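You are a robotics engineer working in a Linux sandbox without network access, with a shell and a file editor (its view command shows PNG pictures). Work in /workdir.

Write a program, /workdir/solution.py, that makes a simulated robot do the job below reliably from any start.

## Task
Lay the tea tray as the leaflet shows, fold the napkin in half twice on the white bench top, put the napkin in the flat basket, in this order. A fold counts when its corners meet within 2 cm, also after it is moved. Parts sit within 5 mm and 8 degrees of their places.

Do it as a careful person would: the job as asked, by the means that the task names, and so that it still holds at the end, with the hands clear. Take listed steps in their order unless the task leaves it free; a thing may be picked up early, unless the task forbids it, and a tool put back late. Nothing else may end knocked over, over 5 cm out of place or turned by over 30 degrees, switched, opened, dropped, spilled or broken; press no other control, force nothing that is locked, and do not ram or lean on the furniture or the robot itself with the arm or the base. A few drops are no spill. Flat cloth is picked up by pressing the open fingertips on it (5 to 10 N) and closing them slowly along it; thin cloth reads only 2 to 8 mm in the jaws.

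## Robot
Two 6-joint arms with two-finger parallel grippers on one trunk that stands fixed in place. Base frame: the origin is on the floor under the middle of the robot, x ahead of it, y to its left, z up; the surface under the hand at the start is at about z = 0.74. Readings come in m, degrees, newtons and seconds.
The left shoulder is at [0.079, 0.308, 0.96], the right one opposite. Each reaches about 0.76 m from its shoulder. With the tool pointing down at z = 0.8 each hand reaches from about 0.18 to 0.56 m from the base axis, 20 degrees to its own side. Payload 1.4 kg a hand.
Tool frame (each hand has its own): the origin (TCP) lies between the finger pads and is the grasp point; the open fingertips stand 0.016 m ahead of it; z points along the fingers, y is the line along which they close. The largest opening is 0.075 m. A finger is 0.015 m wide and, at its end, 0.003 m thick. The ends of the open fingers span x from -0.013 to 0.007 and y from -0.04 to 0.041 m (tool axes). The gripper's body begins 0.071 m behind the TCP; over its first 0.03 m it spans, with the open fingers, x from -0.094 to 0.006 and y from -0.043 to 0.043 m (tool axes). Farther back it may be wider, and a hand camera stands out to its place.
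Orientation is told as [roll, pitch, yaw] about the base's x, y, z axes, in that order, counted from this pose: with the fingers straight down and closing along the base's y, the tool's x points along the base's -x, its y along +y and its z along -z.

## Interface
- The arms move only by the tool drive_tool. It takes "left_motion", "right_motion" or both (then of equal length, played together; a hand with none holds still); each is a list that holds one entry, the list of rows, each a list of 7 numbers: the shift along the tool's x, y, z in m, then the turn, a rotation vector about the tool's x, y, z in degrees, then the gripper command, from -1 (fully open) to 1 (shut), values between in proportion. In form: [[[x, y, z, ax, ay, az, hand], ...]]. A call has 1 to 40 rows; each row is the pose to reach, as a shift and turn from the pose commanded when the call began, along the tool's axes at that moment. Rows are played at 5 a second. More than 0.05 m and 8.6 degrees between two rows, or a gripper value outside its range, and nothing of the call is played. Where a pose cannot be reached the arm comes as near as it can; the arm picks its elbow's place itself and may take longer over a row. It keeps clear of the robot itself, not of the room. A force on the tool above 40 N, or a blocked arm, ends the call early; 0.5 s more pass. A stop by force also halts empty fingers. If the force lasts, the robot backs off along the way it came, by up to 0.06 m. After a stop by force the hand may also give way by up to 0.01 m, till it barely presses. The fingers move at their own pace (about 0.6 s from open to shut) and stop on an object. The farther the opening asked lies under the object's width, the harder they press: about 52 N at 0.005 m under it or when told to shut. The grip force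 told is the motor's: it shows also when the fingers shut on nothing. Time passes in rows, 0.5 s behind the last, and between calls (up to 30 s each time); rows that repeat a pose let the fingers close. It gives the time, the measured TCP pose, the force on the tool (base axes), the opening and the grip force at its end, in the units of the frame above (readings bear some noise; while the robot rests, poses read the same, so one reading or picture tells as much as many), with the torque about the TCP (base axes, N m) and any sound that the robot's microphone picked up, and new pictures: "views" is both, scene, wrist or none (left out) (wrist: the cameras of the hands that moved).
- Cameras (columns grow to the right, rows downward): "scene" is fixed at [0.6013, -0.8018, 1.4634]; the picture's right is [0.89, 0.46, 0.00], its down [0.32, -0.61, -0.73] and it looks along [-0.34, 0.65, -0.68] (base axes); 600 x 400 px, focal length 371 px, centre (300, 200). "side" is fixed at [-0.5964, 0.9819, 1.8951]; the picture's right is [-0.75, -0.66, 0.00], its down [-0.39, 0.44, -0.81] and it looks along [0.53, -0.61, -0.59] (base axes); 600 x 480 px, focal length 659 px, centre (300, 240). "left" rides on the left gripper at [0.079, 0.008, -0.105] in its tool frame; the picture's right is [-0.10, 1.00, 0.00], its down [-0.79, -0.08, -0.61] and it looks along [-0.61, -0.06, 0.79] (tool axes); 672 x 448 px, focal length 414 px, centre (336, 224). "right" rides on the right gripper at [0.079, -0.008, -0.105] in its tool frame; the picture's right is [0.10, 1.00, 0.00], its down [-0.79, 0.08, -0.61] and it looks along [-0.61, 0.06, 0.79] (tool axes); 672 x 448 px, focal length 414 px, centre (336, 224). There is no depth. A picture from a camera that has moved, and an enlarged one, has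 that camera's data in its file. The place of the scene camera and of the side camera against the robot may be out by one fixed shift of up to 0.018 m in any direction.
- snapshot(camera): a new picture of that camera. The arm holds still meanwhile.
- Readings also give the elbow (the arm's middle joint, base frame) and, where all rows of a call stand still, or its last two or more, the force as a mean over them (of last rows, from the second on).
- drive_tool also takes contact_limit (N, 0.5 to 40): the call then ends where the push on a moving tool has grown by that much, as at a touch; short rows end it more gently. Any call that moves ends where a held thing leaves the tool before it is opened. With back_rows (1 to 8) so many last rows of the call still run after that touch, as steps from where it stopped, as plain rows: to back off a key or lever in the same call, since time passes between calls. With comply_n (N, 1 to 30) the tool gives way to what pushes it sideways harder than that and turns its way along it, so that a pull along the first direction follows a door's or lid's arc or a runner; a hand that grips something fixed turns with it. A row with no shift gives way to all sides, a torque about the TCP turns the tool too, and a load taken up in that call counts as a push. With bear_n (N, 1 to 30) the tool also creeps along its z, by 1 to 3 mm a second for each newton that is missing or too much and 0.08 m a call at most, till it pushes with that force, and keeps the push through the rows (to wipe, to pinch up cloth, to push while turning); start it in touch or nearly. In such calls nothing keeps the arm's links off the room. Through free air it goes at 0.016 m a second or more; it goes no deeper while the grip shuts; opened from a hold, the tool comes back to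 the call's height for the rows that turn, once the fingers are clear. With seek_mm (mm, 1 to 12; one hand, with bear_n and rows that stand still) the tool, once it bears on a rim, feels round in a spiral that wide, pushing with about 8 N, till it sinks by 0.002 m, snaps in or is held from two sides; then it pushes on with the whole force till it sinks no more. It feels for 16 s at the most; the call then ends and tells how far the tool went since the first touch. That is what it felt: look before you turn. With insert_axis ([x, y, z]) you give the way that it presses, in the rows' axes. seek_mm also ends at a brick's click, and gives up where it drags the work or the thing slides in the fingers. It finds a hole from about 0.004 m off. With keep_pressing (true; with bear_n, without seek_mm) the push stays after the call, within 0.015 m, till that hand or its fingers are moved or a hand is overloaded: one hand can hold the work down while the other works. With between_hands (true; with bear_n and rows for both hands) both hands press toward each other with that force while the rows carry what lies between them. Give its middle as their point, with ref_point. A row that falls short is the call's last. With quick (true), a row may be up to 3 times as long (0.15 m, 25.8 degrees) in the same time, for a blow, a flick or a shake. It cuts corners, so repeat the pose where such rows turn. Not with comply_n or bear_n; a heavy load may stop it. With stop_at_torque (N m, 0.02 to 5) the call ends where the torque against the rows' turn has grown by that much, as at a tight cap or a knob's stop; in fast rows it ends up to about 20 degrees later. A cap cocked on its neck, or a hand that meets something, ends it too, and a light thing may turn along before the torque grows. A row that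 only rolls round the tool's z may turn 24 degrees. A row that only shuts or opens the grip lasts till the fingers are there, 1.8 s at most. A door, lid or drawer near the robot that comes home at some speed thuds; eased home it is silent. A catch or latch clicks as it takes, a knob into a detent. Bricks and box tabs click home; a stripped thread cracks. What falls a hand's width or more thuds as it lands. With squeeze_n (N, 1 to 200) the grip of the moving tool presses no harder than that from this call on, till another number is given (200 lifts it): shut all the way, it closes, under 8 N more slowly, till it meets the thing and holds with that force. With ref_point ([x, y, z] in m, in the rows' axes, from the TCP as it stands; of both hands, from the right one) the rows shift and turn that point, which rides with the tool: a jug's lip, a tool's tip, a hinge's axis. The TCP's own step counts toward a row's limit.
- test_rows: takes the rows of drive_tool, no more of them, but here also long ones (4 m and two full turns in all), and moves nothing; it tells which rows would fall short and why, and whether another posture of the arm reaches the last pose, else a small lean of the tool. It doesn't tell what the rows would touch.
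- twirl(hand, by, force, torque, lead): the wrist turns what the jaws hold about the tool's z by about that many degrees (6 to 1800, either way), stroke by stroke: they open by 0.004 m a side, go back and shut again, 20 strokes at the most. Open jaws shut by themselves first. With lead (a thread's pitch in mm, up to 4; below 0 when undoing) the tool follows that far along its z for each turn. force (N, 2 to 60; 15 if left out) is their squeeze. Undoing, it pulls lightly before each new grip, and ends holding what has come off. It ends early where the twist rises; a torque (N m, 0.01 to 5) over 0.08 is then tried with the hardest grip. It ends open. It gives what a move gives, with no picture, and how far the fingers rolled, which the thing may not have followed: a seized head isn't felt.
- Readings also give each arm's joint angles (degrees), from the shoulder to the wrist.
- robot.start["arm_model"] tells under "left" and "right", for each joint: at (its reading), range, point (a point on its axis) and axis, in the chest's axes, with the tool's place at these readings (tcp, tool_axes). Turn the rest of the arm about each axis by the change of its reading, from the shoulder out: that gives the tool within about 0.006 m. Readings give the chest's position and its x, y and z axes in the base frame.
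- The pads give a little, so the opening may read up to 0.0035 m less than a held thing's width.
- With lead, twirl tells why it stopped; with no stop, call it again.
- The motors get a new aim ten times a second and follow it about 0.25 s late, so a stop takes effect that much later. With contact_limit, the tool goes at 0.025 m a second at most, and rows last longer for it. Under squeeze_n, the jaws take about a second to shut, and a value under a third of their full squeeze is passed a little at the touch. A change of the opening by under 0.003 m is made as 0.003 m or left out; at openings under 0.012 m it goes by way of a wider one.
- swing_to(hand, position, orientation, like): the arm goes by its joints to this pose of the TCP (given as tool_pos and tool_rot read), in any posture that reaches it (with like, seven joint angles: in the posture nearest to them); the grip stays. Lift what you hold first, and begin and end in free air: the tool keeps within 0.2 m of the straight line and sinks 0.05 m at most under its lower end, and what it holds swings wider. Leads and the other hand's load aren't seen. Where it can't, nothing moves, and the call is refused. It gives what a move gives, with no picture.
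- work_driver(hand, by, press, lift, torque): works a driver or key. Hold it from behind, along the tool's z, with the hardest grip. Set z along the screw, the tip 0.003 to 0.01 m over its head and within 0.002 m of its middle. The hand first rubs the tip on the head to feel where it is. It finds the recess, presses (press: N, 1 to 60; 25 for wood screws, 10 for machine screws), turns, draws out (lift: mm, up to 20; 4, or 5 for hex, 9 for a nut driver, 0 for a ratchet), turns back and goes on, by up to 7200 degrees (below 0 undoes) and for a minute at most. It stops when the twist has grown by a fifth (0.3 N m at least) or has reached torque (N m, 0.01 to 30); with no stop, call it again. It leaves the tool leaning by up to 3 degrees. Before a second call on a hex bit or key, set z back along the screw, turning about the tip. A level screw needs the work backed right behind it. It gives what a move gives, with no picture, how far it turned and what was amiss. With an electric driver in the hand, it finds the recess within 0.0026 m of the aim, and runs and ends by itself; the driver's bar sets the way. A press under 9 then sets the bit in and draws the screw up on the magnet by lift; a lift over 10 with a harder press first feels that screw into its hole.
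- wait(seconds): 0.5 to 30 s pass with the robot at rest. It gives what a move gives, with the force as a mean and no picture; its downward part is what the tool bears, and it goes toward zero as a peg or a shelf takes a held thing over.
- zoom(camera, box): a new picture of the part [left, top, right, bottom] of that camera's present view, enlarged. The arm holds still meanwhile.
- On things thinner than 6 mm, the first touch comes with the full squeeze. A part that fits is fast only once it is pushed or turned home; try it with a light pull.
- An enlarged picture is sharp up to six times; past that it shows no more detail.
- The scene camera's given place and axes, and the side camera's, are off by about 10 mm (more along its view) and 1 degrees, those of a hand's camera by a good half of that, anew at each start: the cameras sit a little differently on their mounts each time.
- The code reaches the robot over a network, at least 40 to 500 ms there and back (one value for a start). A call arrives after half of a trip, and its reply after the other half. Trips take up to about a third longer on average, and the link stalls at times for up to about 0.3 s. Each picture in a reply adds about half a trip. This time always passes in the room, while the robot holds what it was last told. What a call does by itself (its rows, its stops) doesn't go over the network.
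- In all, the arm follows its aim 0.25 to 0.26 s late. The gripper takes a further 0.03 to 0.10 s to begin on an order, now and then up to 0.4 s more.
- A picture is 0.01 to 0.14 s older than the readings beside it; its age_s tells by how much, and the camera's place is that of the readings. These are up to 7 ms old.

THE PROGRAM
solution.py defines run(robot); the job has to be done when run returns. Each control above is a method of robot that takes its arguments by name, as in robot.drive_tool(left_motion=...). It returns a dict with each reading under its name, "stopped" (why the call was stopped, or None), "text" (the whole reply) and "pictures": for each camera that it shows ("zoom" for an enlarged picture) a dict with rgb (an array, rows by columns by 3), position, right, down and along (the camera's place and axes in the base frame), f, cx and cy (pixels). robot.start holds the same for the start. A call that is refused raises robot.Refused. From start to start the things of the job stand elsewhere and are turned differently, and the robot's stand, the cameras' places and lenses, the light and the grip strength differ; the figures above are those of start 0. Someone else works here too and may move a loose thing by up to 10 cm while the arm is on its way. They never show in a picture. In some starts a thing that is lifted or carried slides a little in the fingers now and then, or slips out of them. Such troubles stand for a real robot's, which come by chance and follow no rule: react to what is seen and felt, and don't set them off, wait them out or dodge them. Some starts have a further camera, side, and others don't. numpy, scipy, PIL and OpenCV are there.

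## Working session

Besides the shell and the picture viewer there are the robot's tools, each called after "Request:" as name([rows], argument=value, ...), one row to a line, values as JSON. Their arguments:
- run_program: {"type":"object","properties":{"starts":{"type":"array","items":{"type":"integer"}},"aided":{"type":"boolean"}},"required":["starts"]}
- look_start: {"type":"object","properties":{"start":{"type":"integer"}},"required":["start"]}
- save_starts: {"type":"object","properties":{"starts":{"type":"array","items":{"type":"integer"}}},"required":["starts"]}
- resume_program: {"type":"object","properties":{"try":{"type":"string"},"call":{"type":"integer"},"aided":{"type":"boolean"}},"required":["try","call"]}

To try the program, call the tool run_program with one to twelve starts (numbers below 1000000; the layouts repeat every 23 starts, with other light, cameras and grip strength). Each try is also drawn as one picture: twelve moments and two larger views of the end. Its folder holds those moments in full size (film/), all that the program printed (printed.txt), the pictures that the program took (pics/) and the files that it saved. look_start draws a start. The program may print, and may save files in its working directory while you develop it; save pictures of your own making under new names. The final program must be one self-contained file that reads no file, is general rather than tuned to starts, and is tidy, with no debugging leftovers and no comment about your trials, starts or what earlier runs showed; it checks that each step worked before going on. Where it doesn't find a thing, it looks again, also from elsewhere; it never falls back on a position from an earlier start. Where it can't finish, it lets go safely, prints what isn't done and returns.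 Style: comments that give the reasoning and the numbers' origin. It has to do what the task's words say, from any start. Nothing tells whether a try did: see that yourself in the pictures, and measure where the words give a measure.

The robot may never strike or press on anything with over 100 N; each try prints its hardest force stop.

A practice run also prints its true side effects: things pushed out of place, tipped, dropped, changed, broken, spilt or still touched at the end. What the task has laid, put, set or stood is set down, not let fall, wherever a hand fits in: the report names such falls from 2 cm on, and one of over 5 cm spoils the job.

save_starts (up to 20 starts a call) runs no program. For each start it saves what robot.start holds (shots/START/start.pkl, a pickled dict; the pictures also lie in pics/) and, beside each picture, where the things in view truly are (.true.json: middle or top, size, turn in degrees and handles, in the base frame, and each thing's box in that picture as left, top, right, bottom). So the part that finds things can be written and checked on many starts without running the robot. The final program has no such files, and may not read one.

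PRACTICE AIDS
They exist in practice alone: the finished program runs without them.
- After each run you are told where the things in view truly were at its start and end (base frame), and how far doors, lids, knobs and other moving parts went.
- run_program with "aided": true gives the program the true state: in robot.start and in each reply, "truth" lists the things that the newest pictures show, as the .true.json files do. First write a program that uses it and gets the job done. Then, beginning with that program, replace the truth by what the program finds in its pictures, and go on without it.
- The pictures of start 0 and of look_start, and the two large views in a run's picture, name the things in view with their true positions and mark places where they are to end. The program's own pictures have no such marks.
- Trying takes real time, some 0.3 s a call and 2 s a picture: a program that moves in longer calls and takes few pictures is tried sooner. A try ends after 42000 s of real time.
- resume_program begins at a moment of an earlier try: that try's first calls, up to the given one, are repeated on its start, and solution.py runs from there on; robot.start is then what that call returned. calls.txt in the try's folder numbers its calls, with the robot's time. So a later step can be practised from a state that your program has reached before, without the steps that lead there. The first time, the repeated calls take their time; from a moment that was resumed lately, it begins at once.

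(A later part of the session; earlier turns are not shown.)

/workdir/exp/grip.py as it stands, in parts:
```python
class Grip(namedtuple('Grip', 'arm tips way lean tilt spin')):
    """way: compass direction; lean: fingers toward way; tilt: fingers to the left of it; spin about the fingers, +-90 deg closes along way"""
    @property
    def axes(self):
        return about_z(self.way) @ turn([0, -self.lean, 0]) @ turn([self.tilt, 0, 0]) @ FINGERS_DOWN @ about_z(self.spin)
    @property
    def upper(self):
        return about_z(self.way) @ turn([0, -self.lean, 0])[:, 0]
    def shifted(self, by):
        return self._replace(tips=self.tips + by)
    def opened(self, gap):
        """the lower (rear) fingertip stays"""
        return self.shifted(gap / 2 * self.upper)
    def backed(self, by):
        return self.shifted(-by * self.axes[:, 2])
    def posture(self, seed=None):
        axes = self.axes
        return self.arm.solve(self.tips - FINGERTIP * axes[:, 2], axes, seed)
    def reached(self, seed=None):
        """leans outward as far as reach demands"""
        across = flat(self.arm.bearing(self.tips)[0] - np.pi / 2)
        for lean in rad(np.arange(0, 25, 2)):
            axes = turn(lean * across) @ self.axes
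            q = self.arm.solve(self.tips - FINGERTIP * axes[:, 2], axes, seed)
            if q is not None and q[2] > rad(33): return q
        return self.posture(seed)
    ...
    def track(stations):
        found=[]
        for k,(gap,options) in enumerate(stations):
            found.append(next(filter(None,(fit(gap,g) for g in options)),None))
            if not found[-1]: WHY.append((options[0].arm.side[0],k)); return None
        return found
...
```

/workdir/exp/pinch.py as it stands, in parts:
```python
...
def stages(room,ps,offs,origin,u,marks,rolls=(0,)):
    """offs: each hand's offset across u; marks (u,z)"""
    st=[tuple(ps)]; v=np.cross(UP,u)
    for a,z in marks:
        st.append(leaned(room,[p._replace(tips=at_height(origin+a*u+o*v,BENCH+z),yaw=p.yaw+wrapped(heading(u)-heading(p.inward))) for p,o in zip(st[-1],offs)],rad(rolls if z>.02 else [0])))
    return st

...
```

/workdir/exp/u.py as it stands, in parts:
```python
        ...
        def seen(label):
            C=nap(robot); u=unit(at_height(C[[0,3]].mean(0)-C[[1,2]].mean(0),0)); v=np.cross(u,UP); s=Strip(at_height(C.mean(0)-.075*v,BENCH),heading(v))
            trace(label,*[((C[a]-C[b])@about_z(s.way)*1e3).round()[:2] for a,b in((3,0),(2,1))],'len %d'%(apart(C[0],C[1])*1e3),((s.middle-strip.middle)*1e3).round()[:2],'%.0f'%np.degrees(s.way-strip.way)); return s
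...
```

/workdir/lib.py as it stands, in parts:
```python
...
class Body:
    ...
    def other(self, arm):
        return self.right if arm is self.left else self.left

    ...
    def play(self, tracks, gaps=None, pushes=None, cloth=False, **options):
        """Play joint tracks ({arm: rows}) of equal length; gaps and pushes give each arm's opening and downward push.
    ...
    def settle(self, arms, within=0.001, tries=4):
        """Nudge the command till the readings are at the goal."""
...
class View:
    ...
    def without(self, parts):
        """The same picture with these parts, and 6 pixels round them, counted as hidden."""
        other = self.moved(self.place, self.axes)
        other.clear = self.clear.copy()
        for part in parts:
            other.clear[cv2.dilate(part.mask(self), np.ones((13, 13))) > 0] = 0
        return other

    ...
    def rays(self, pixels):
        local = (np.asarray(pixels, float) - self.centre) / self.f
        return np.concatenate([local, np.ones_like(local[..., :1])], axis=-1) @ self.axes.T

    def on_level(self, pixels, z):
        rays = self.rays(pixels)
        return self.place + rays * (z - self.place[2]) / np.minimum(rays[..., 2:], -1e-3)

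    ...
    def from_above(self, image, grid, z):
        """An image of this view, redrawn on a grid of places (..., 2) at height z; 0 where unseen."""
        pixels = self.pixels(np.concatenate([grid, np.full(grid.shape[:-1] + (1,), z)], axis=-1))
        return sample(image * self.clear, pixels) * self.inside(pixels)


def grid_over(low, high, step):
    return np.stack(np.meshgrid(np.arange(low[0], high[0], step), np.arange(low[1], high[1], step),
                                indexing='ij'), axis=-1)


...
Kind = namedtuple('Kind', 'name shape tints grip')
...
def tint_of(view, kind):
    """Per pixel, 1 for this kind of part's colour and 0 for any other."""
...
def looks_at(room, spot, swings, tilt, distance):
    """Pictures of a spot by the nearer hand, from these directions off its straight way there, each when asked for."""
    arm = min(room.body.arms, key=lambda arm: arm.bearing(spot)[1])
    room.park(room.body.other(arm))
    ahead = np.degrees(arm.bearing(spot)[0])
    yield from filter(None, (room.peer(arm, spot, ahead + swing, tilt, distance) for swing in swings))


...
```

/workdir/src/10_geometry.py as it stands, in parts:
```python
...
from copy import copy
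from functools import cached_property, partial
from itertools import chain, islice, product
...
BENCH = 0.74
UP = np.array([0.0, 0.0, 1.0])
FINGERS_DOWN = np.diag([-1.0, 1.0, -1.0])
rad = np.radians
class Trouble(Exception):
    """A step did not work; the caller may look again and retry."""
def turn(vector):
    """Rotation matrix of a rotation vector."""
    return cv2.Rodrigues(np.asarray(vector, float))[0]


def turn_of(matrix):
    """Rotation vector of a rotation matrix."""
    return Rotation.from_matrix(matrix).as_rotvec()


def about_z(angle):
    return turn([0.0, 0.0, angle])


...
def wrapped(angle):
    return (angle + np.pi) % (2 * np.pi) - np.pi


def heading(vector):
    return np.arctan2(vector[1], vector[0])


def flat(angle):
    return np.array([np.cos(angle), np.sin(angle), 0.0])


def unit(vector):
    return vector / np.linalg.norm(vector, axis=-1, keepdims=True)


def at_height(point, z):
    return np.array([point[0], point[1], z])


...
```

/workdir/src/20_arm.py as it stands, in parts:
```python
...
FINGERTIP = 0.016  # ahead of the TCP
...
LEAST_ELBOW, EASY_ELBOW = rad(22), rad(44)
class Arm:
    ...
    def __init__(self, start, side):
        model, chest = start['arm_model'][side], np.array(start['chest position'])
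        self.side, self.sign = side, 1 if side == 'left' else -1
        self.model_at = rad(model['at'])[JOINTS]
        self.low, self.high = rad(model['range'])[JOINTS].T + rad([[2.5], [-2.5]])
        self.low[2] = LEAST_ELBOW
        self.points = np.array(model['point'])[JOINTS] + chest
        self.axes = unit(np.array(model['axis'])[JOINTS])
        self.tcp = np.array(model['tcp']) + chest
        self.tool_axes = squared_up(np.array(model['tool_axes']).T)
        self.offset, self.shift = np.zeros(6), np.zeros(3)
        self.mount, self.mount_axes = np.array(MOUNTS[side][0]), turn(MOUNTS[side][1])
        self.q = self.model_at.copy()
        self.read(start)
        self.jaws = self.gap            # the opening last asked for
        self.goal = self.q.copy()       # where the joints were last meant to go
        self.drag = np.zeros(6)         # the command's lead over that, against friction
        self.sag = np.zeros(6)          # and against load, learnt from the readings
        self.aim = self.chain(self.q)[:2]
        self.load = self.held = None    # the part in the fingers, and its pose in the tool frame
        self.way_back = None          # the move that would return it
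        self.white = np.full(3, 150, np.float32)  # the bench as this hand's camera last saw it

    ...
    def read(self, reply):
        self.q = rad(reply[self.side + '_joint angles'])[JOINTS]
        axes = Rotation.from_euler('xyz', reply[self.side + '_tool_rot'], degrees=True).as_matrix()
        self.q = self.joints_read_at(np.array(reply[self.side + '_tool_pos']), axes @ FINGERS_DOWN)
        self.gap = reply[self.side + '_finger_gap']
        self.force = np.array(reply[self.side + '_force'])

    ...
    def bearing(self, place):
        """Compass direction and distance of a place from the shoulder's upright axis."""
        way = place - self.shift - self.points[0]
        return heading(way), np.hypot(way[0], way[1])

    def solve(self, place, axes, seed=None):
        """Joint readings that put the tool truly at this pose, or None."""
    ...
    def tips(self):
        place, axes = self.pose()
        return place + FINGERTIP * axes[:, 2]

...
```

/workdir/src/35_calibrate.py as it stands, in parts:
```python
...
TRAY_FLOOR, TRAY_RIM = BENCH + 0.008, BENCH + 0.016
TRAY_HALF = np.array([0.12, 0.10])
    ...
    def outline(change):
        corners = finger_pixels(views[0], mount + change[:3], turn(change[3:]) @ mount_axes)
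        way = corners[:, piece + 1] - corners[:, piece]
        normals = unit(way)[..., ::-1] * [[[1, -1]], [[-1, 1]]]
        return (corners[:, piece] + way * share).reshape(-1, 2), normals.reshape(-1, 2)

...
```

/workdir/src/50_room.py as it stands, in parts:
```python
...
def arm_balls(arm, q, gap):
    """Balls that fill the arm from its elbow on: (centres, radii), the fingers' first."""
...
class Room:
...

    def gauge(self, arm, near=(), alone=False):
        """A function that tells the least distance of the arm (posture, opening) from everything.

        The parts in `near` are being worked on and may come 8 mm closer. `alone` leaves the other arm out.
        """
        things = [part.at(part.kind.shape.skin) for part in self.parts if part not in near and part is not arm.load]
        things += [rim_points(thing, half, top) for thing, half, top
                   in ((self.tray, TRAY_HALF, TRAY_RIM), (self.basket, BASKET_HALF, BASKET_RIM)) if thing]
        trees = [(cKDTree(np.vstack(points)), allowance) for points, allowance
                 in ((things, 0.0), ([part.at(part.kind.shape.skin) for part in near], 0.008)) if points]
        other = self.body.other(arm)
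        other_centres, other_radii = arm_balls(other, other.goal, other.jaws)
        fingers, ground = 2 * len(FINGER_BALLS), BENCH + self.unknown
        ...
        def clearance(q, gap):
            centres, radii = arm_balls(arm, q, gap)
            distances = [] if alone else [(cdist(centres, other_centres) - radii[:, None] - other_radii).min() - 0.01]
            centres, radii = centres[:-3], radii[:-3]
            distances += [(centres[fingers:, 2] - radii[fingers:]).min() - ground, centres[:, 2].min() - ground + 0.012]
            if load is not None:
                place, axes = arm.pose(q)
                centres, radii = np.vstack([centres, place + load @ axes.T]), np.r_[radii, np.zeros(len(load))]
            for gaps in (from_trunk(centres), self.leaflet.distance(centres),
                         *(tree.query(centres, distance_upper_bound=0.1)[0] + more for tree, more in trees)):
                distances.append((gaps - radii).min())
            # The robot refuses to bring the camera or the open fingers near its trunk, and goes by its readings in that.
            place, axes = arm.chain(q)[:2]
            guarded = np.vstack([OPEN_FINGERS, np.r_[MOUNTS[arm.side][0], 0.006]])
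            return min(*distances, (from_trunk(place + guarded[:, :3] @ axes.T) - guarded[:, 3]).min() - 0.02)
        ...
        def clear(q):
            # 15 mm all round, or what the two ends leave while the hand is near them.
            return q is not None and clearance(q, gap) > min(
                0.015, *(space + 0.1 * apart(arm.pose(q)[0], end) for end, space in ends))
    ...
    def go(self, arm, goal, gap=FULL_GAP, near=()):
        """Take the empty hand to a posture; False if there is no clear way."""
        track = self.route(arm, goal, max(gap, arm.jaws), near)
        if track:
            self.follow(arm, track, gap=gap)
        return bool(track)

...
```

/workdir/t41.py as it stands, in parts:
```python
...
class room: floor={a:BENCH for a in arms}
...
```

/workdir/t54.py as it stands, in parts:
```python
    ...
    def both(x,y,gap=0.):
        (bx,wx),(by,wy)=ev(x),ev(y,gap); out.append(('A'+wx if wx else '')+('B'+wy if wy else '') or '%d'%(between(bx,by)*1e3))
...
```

View /workdir/v/a.png

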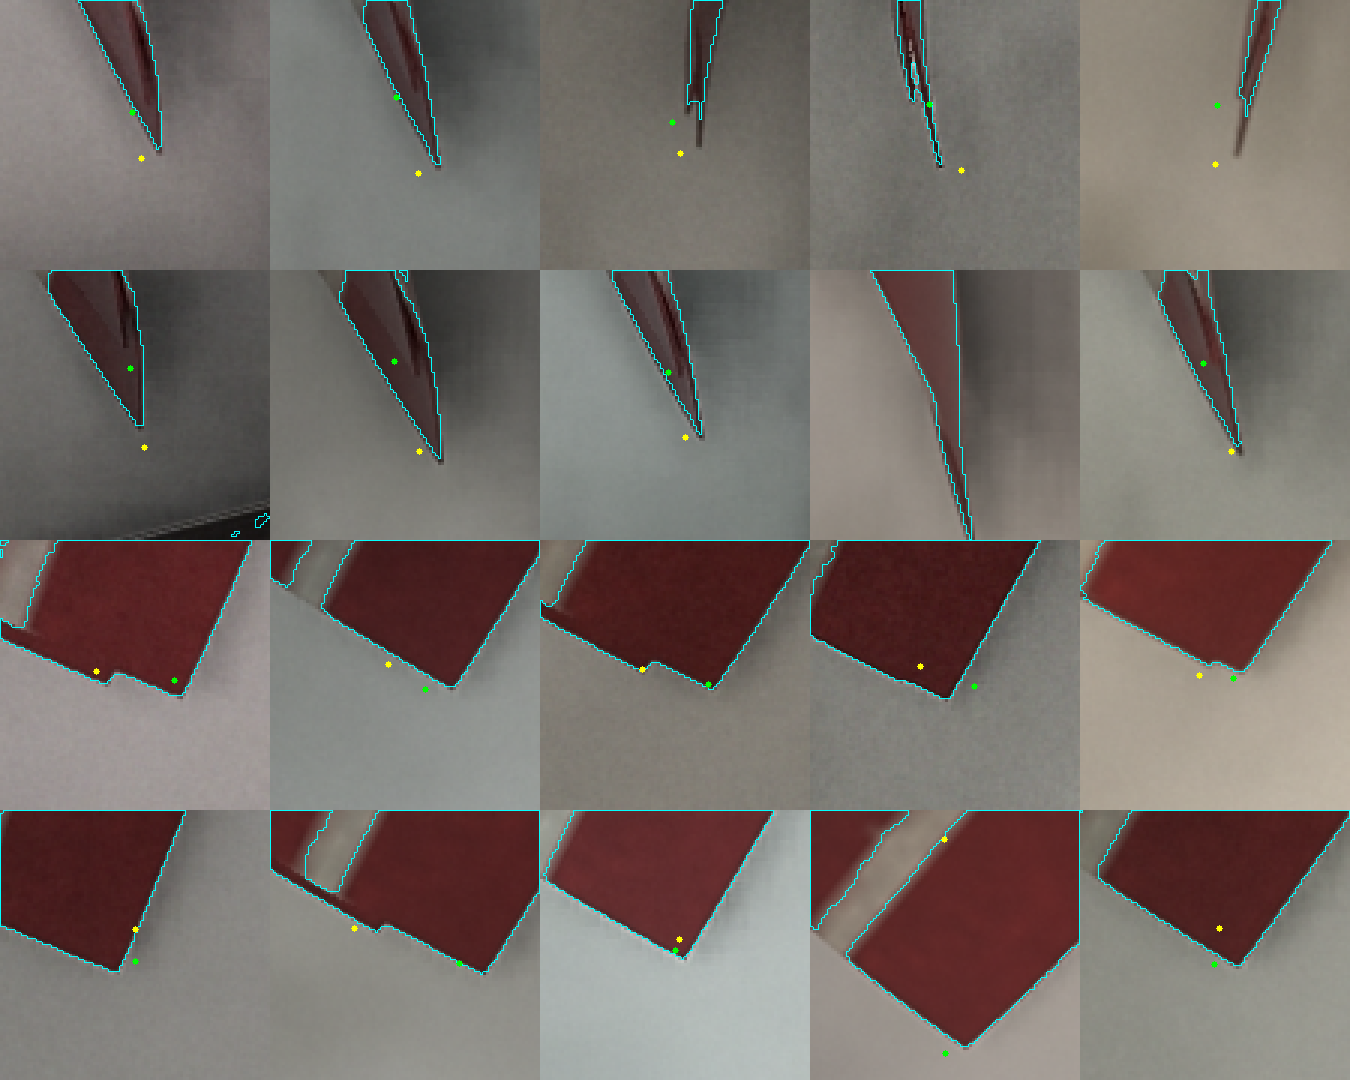

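```bash
cd /workdir && mkdir -p old && cp -r src old/src_037 && cat src/47_leaflet.py && sed -n 75,135p src/35_calibrate.py && cat > src/80_napkin.py <<'E'
# ---------------------------------------------------------------- seeing the napkin

NAPKIN = Kind('napkin', None, [((0.14, 0.8), (-0.1, 0.035))], None)
CLOTH_GRID = grid_over([0.13, -0.62], [0.76, 0.42], 0.001)


class Sheet(namedtuple('Sheet', 'origin way')):
    """A frame on the bench, in millimetres and degrees: v runs toward the compass direction `way`, u to its right."""

    @property
    def u(self):
        return flat(self.way - np.pi / 2)

    @property
    def v(self):
        return flat(self.way)

    def at(self, u, v, z=0):
        return at_height(self.origin, BENCH) + (u * self.u + v * self.v + z * UP) / 1000

    def local(self, points):
        return (points - self.at(0, 0)) @ np.c_[self.u, self.v, UP] * 1000

    def moved(self, u, v):
        return Sheet(self.at(u, v), self.way)

    def pinch(self, arm, u, v, z, way, lean, tilt, spin):
        return Pinch(arm, self.at(u, v, z), self.way + rad(way), *rad([lean, tilt, spin]))


def off_tray(room, points):
    """The tray's wood is reddish too, so it must not count as cloth."""
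    return (abs(room.tray.local(points)[..., :2]) > TRAY_HALF + 0.008).any(axis=-1)


class Cloth:
    """The napkin's outline as seen from above, pieced together from pictures; its edges lie about `level`."""

    def __init__(self, room, views, level):
        views = [view.without(room.parts) for view in views]
        red = sum(view.from_above(tint_of(view, NAPKIN), CLOTH_GRID, level) for view in views)
        shown = sum(view.from_above(view.clear, CLOTH_GRID, level) for view in views)
        red = red / np.maximum(shown, 0.9) * off_tray(room, np.insert(CLOTH_GRID, 2, BENCH, axis=-1))
        # Closing by 15 mm takes out the white stripes.
        mask = cv2.morphologyEx((red > 0.5).astype(np.uint8), cv2.MORPH_CLOSE, np.ones((15, 15)))
        contour = max(cv2.findContours(mask, cv2.RETR_EXTERNAL, cv2.CHAIN_APPROX_NONE)[0], key=len, default=())
        if len(contour) < 120:
            raise Trouble('the napkin is not to be seen')
        columns, rows = contour[:, 0].T
        self.outline = np.insert(CLOTH_GRID[rows, columns], 2, BENCH, axis=1)
        self.sure = cv2.erode((shown > 0.9).astype(np.uint8), np.ones((15, 15)))[rows, columns] > 0
        (x, y), self.size, degrees = cv2.minAreaRect(self.outline[:, :2].astype(np.float32))
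        self.middle, self.way = np.array([x, y, BENCH]), rad(degrees)

    def farthest(self, direction):
        return self.outline[(self.outline @ direction).argmax()]

    def hem(self, point, outward):
        """Where the line through a point leaves the outline in this direction."""
        near = self.outline[abs((self.outline - point) @ np.cross(UP, outward)) < 0.007]
        if not len(near):
            raise Trouble('the napkin has an odd shape')
        reach = (near - point) @ outward
        return point + np.median(reach[reach > reach.max() - 0.008]) * outward

    def middle_of_side(self, outward):
        """The point of a side that lies halfway between the two hems that meet it."""
        along = np.cross(UP, outward)
        ends = [self.hem(self.farthest(outward + way) - 0.018 * outward, way) for way in (along, -along)]
        return self.hem((ends[0] + ends[1]) / 2, outward)

    def squared(self, way):
        """The frame in the outline's middle that runs along its sides and most nearly this way."""
        return Sheet(self.middle, way + wrapped(4 * (self.way - way)) / 4)

    def near_left(self, way):
        """The frame in the near left corner that runs along the near side."""
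        rough = self.squared(way)
        quarter = np.ptp(rough.local(self.outline)[:, 0]) / 4
        a, b = (self.hem(rough.at(u, 0), -rough.v) for u in (-1.3 * quarter, 1.3 * quarter))
        sheet = Sheet(a, heading(b - a) + np.pi / 2)
        left = self.hem(sheet.at(0, 35), -sheet.u)
        return Sheet(self.hem(left + 0.02 * sheet.u, -sheet.v), sheet.way).moved(-20, 0)


def find_napkin(room, spot, level):
    """Look at the napkin, which lay about this spot, till all of its outline has been seen."""
    views = []
    for swing in (0, -35, 35, -60, 60, 15):
        views += islice(looks_at(room, spot, [swing], 0, 0.38), 1)
        with suppress(Trouble):
            cloth = Cloth(room, views, level) if views else None
            if cloth and cloth.sure.mean() > 0.97:
                return cloth
            spot = cloth.outline[~cloth.sure].mean(axis=0) if cloth else spot
    raise Trouble('the napkin is not to be seen whole')


def flat_corner(room, view, near, outward):
    """The corner, pointing `outward`, of cloth that lies flat within 5 cm of a place."""
    cloth = Cloth(room, [view], BENCH + 0.002)
    reach = np.where(np.linalg.norm(cloth.outline - near, axis=1) < 0.05, cloth.outline @ outward, -np.inf)
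    if not np.isfinite(reach.max()) or not cloth.sure[reach.argmax()]:
        raise Trouble('the lower corner of the napkin is not to be seen')
    return cloth.outline[reach.argmax()]


def raised_corner(room, views, near, outward):
    """The corner, pointing `outward`, of cloth that stands in the air near a place, where two sight lines cross."""
    across_rays = []
    for view in views:
        pixels = grid_over([0.5, 0.5], view.size, 1).swapaxes(0, 1)
        red = tint_of(view, NAPKIN) * view.without(room.parts).clear * off_tray(room, view.on_level(pixels, TRAY_RIM))
        expected, beyond = view.pixels(np.array([near, near + 0.01 * outward]))
        pieces = cv2.connectedComponents(((red > 0.5) & (np.linalg.norm(pixels - expected, axis=2) < 90)).astype(np.uint8))[1]
        sizes = np.bincount(pieces.ravel())
        cloth = pixels[(pieces > 0) & (sizes[pieces] > 60)]
        if not len(cloth):
            raise Trouble('the raised corner of the napkin is not to be seen')
        ray = unit(view.rays(cloth[(cloth @ (beyond - expected)).argmax()]))
        across_rays.append(np.eye(3) - np.outer(ray, ray))
    return np.linalg.solve(sum(across_rays), sum(plane @ view.place for plane, view in zip(across_rays, views)))


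E
cat > src/82_pinch.py <<'E'
# ---------------------------------------------------------------- hands at the cloth

class Pinch(namedtuple('Pinch', 'arm tips way lean tilt spin')):
    """A hand at the cloth, known by the middle of its fingertips.

    From straight down the fingers lean toward the compass direction `way` and tilt to the left of it.
    With a spin of 90 degrees about themselves, either way round, they close along `way`.
    """

    @property
    def axes(self):
        return about_z(self.way) @ turn([0, -self.lean, 0]) @ turn([self.tilt, 0, 0]) @ FINGERS_DOWN @ about_z(self.spin)

    def shifted(self, by):
        return self._replace(tips=self.tips + by)

    def backed(self, by):
        return self.shifted(-by * self.axes[:, 2])

    def opened(self, gap):
        """Where the hand is once it has opened this far with its lower finger staying put."""
        across_jaws = self.axes[:, 1]
        return self.shifted(gap / 2 * np.sign(across_jaws[2]) * across_jaws)

    def toward(self, other, share):
        return Pinch(self.arm, *(a + share * (b - a) for a, b in zip(self[1:], other[1:])))

    def posture(self, seed=None):
        return self.arm.solve(self.tips - FINGERTIP * self.axes[:, 2], self.axes, seed)

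    def reached(self, seed):
        """The posture, with the fingers leaning outward by as much as a bent elbow demands."""
        level = flat(self.arm.bearing(self.tips)[0] - np.pi / 2)
        for lean in rad(np.arange(0, 25, 2)):
            axes = turn(lean * level) @ self.axes
            q = self.arm.solve(self.tips - FINGERTIP * axes[:, 2], axes, seed)
            if q is not None and q[2] > TIGHT_ELBOW:
                return q
        q = self.posture(seed)
        if q is None:
            raise Trouble(f'the {self.arm.side} arm does not reach that far')
        return q


# A pinch that the cloth calls for; the changes of its way, lean, tilt and spin (degrees) that the cloth
# puts up with; the opening; and a function that gives the other pinches that go with it.
Station = namedtuple('Station', 'pinch leeway gap company', defaults=(((), (), (), ()), 0.0, lambda pinch: []))
Plan = namedtuple('Plan', 'cost stages')
NO_PLAN = Plan(np.inf, None)
TIGHT_ELBOW = rad(31)


def strain(value, easy, limit):
    """A cost that grows from 0, where a value is easy, to 3 at its limit, and has no end beyond that."""
    share = (value - easy) / (limit - easy)
    return np.inf if share > 1 else 3 * max(0.0, share) ** 2


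class Planner:
    """Picks, within the stations' leeway, pinches that the arms reach with ease and that keep them clear."""

    def __init__(self, room):
        self.gauges = {arm: room.gauge(arm, alone=True, touching=True) for arm in room.body.arms}

    def fit(self, station, change):
        """The station's pinch with a change, what it costs the arm, and the balls that fill the arm."""
        pinch = Pinch(*station.pinch[:2], *(np.array(station.pinch[2:]) + rad(change)))
        cost, balls = 0.0, []
        for one in [pinch] + station.company(pinch):
            q = one.posture()
            if q is None or q[2] < TIGHT_ELBOW:
                return pinch, np.inf, None
            cost = max(cost, strain(q[2], EASY_ELBOW + 0.1, TIGHT_ELBOW) + strain(abs(q[5]), rad(100), rad(113))
                       + strain(self.gauges[one.arm](q, station.gap), 0.02, 0.002))
            balls.append(arm_balls(one.arm, q, station.gap))
        return pinch, cost, [np.concatenate(column) for column in zip(*balls)]

    def choose(self, stage, changes_before, limit):
        """The cheapest pinches for one stage: (cost, pinches, their changes). Ten degrees of change cost 1."""
        offers = [[((abs(change).sum() + abs(change - before).sum() / 2) / 10, change, cache(partial(self.fit, station, change)))
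                   for change in np.array(list(product(*((0, *more) for more in station.leeway))))]
                  for station, before in zip(stage, changes_before)]
        best = limit, None, None
        for offer in sorted(product(*offers), key=lambda offer: sum(cost for cost, _, _ in offer)):
            costs, changes, fits = zip(*offer)
            if sum(costs) >= best[0]:
                break
            pinches, strains, balls = zip(*(fit() for fit in fits))
            cost = sum(costs) + sum(strains)
            if cost < best[0] and len(balls) == 2:
                (one, radii), (other, other_radii) = balls
                cost += strain((cdist(one, other) - radii[:, None] - other_radii).min(), 0.018, 0.004)
            if cost < best[0]:
                best = cost, list(pinches), changes
        return best

    def arrange(self, stages, limit=np.inf):
        """A plan, cheaper than `limit`, for stages that each hold a station for one hand or for both."""
        total, chosen, changes = 0.0, [], {}
        for stage in stages:
            arms = [station.pinch.arm for station in stage]
            cost, pinches, new = self.choose(stage, [changes.get(arm, 0) for arm in arms], limit - total)
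            if not pinches:
                return NO_PLAN
            total, chosen = total + cost, chosen + [pinches]
            changes.update(zip(arms, new))
        return Plan(total, chosen)


def move(room, stages, step=0.012, rows=None, **options):
    """Move the hands together through stages, each a pinch for every hand, by `step` a row or in so many rows a stage."""
    tracks = {pinch.arm: [pinch.arm.goal] for pinch in stages[0]}
    for before, after in zip([[arm.pinch for arm in tracks]] + stages, stages):
        count = rows or 1 + int(max(max(np.linalg.norm(b.tips - a.tips) / step, np.linalg.norm(turn_of(b.axes @ a.axes.T)) / rad(6))
                                    for a, b in zip(before, after)))
        for (a, b), row in product(zip(before, after), range(count)):
            tracks[a.arm].append(a.toward(b, (row + 1) / count).reached(tracks[a.arm][-1]))
    if not room.body.play({arm: track[1:] for arm, track in tracks.items()}, cloth=True, **options):
        raise Trouble('a hand was stopped at the napkin')
    for pinch in stages[-1]:
        pinch.arm.pinch = pinch


def raised(pinches, by):
    return [pinch.shifted(by * UP) for pinch in pinches]


def hover(room, pinch, gap):
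    """Take the open hand to a pinch by a clear way."""
    goal = pinch.posture()
    if goal is None or not room.go(pinch.arm, goal, gap):
        raise Trouble(f'no clear way for the {pinch.arm.side} hand to the napkin')
    pinch.arm.pinch = pinch


def feel_bench(arm, height):
    """The middle of the fingertips is known to be this far above the bench: take the arm's error in height out."""
    arm.shift = arm.shift - (arm.tips()[2] - BENCH - height) * UP


def change_jaws(room, pinches, gap):
    """Go to these pinches while the opening changes in step, by 8 mm a row."""
    count = 2 + int(abs(gap - pinches[0].arm.jaws) / 0.008)
    move(room, [pinches], rows=count, gaps={pinch.arm: np.linspace(pinch.arm.jaws, gap, count + 1)[1:] for pinch in pinches})


def shut(room, pinches, pushes=None):
    """Shut the jaws slowly, which a low squeeze does, and then hard."""
    move(room, [pinches], rows=1, gaps={pinch.arm: 0.0 for pinch in pinches}, pushes=pushes, squeeze_n=30)
    move(room, [pinches], rows=3, pushes=pushes, squeeze_n=200)


def check_cloth(pinches, least):
    """The jaws read 1.1 mm on one ply and 1.6 to 2.2 mm on two."""
    for pinch in pinches:
        if pinch.arm.gap < least:
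            raise Trouble(f'the {pinch.arm.side} hand has not got hold of the napkin')


def let_go(room, pinches):
    """Open just enough, and draw the fingers out along themselves."""
    wide = [pinch.opened(0.016) for pinch in pinches]
    change_jaws(room, wide, 0.016)
    move(room, [[pinch.backed(0.05) for pinch in wide]], 0.008)


def press(room, pinches, force):
    """Press the fingertips on the cloth, a millimetre thick, till the force reads right; gives the pushes for that."""
    pushes = {pinch.arm: 0.0 for pinch in pinches}
    for _ in range(4):
        more = {arm: np.clip(push + force - arm.force[2], 0, 20) for arm, push in pushes.items()}
        for pinch in pinches:
            feel_bench(pinch.arm, 0.001)
            pinch.arm.goal, pinch.arm.pinch = pinch.posture(pinch.arm.goal), pinch
        move(room, [pinches], rows=5, pushes={arm: np.interp(range(1, 6), [0, 3], [pushes[arm], more[arm]]) for arm in more})
        pushes = more
        if all(abs(arm.force[2] - force) < 1.5 for arm in pushes):
            break
    for arm in pushes:
        feel_bench(arm, 0.001)
    return pushes


def pinch_up(room, pinches, gap):
    """Press open fingertips on flat cloth and close them along it, which raises a ridge between them."""
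    for pinch in raised(pinches, 0.05):
        hover(room, pinch, gap)
    move(room, [raised(pinches, 0.012)])
    room.body.settle([pinch.arm for pinch in pinches], 0.001, 3)
    move(room, [raised(pinches, -0.004)], 0.004)
    pushes = press(room, pinches, 11)
    shut(room, pinches, pushes)
    move(room, [pinches], rows=3, pushes={arm: np.linspace(push, 0, 4)[1:] for arm, push in pushes.items()})
    for pinch in pinches:
        feel_bench(pinch.arm, 0.001)
    check_cloth(pinches, 0.0008)


def astride(pinch, gap):
    """The open hand that shuts to this pinch with its lower fingertip keeping its height."""
    return pinch.shifted(gap / 2 * abs(pinch.axes[2, 1]) * UP)


def crease_company(gap, pinch):
    beside = astride(pinch, gap).shifted(-0.02 * flat(pinch.way))
    return [astride(pinch, gap), beside, beside.shifted(0.04 * UP)]


def take_crease(room, pinch, gap):
    """Grip a crease without pressing on it, which would shift the layers: the lower finger skims the bench."""
    over, beside, above = crease_company(gap, pinch)
    hover(room, above, gap)
    move(room, [raised([beside], 0.008)])
    room.body.settle([pinch.arm], 0.001, 3)
    move(room, [raised([beside], -0.007)] * 2, 0.004)
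    feel_bench(pinch.arm, over.tips[2] - pinch.tips[2])
    move(room, [raised([beside], 0.022), raised([over], 0.022), [over]], 0.008)
    room.body.settle([pinch.arm], 0.001, 3)
    change_jaws(room, [pinch], 0.012)
    shut(room, [pinch])
    check_cloth([pinch], 0.0008)


E
python3 - <<'E'
import re
p='/workdir/src/50_room.py'; s=open(p).read()
s=s.replace('''    def gauge(self, arm, near=(), alone=False):''','''    def gauge(self, arm, near=(), alone=False, touching=False):''')
s=s.replace('''`alone` leaves the other arm out.
''','''`alone` leaves the other arm out,
        and `touching` lets the fingers come down on the bench.
''')
s=s.replace('''            distances += [(centres[fingers:, 2] - radii[fingers:]).min() - ground, centres[:, 2].min() - ground + 0.012]
''','''            distances.append((centres[fingers:, 2] - radii[fingers:]).min() - ground)
            distances += [] if touching else [centres[:, 2].min() - ground + 0.012]
''')
open(p,'w').write(s)
p='/workdir/src/10_geometry.py'; s=open(p).read()
s=s.replace('from functools import cached_property, partial','from functools import cache, cached_property, partial'); open(p,'w').write(s)
p='/workdir/src/20_arm.py'; s=open(p).read()
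s=s.replace('''        self.white =''','''        self.pinch = None               # where it was last sent while at the napkin
        self.white ='''); open(p,'w').write(s)
E
python3 --version; grep -l halt runs/03[5-7]*/trace.txt | head; grep -h halt runs/03[3-7]*/trace.txt | head
```

```text
class Leaflet:
    """The leaflet's board, known by the middle of its foot; it leans away from the robot by 36 degrees."""
    HALF, HEIGHT = 0.21, 0.265
    SLOPE, FACE = np.array([0.583, 0.0, 0.812]), np.array([-0.812, 0.0, 0.583])
    # The dark pictures of its lower row: middle (up the board, to the left) and half size.
    PICTURES = [(0.057, 0.147, 0.018, 0.032), (0.057, 0.05, 0.018, 0.035), (0.069, -0.054, 0.02, 0.035),
                (0.062, -0.155, 0.037, 0.045)]

    def __init__(self, place, yaw, half=HALF):
        self.place, self.axes, self.half = np.array(place), about_z(yaw), half

    @classmethod
    def search(cls, views):
        """The board on which the views together show those pictures best; failing that, a wall where it may stand."""
        board, strip = (grid_over([0.01, -half], [0.115, half], 0.005) for half in (cls.HALF, 0.6))
        pattern = np.any([(abs(board - box[:2]) < box[2:]).all(axis=-1) for box in cls.PICTURES], axis=0)
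        pattern = (pattern / pattern.sum() - ~pattern / (~pattern).sum()).astype(np.float32)
        darks = [np.dstack([ramp(view.colour.min(axis=2), 0.8, 0.4) - 0.4, view.clear]) for view in views]
        best = (0.3, cls([0.63, 0.0, BENCH], 0.0, 1.0))
        for x, yaw in product(np.arange(0.6, 0.76, 0.008), rad(np.arange(-9, 10, 3))):
            points = [x, 0, BENCH] + strip @ np.array([cls.SLOPE, [0, 1, 0]]) @ about_z(yaw).T
            total, count = 0, 0.2
            for view, dark in zip(views, darks):
                pixels = view.pixels(points)
                value, seen = np.moveaxis(sample(dark, pixels) * view.inside(pixels)[..., None], -1, 0)
                total, count = total + value * seen, count + seen
            scores = cv2.matchTemplate(total / count, pattern, cv2.TM_CCORR)[0]
            if scores.max() > best[0]:
                left = strip[0, scores.argmax(), 1] + cls.HALF
                best = (scores.max(), cls([x, 0, BENCH] + left * about_z(yaw)[:, 1], yaw))
        trace('leaflet', best[0], best[1].place)
        return best[1]

    def distance(self, points):
        """Roughly how far points are from the board and the space behind it, less 5 mm for doubt."""
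        local = (points - self.place) @ self.axes
        beyond = np.c_[local @ self.FACE, abs(local[:, 1]) - self.half, local[:, 2] - self.HEIGHT]
        return np.linalg.norm(np.maximum(beyond, 0), axis=1) + np.minimum(beyond.max(axis=1), 0) - 0.005


    level = BENCH

    def __init__(self, x, y, yaw):
        self.place, self.yaw = np.array([x, y, self.level]), yaw
        self.axes = about_z(yaw)

    def local(self, points):
        return (points - self.place) @ self.axes

    def sight(self, view, leeway=np.repeat([0.03, 0.08], 3)):
        """The camera's pose in this thing's frame, and the weights of its six errors."""
        seen = view.moved(self.local(view.place), self.axes.T @ view.axes)
        change = self.rough_change(seen, leeway)
        for reach in self.reaches:
            seen = seen.changed(change)
            misses = self.measure(seen, reach)
            fit = least_squares(lambda x: np.r_[misses(seen.changed(x)), x / leeway], np.zeros(6),
                                loss='soft_l1', x_scale=0.01)
            change = fit.x
        if np.median(abs(fit.fun[:-6])) > 0.8:
            raise Trouble('the landmark does not fit')
        # The joints' play (0.6 mm, 0.15 degrees) comes on top of what the picture leaves open.
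        spread = np.linalg.inv(fit.jac.T @ fit.jac) + np.diag(np.repeat([0.0006, 0.0026], 3) ** 2)
        return Sighting(view, self, seen.changed(change), np.linalg.inv(np.linalg.cholesky(spread)))

    @classmethod
    def best_match(cls, grid, yaws, scales, score_for):
        """The highest of score_for(places of a kernel in the thing's frame) over the grid, and the thing there."""
        around = grid_over([-0.16, -0.16], [0.161, 0.161], SEARCH_STEP)
        best = (-1.0, None)
        for yaw in rad(yaws):
            for scale in scales:
                score = sum(cv2.filter2D(image, -1, (part / part.sum()).astype(np.float32), borderType=0)
                            for image, part in score_for(around @ about_z(yaw)[:2, :2] / scale))
                at = np.unravel_index(score.argmax(), score.shape)
                if score[at] > best[0]:
                    best = (float(score[at]), cls(*grid[at], yaw))
        return best


def goldness(view):
    red, green, blue = np.moveaxis(view.colour, -1, 0)
    return np.maximum(0, np.minimum(green - blue, 2.2 * (green - 0.55 * red)))


def off_rings(points):
    """Signed distance of tray-frame points from the nearest ring's middle line."""
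    misses = np.linalg.norm(points[..., None, :2] - RINGS[:, :2], axis=-1) - RINGS[:, 2]
    return np.take_along_axis(misses, abs(misses).argmin(axis=-1)[..., None], -1)[..., 0]


class Tray(Landmark):
    level, reaches = RING_LEVEL, (0.009, 0.007, 0.007)

    def ring(self, index):
        """The spot on the tray's floor in the middle of a ring."""
        return at_height(self.place + self.axes @ [*RINGS[index, :2], 0], TRAY_FLOOR)

    @classmethod
    def search(cls, view, yaws=range(0, 360, 5)):
        """Best match of gold rings on a dark ground in this view: (score up to 1, tray)."""
Python 3.13.15
runs/036_start109/trace.txt
runs/036_start2/trace.txt
44 halt stopped in row 7 (right hand):
42 halt stopped in row 2 (right hand):
40 halt stopped in row 7 (right hand):
```

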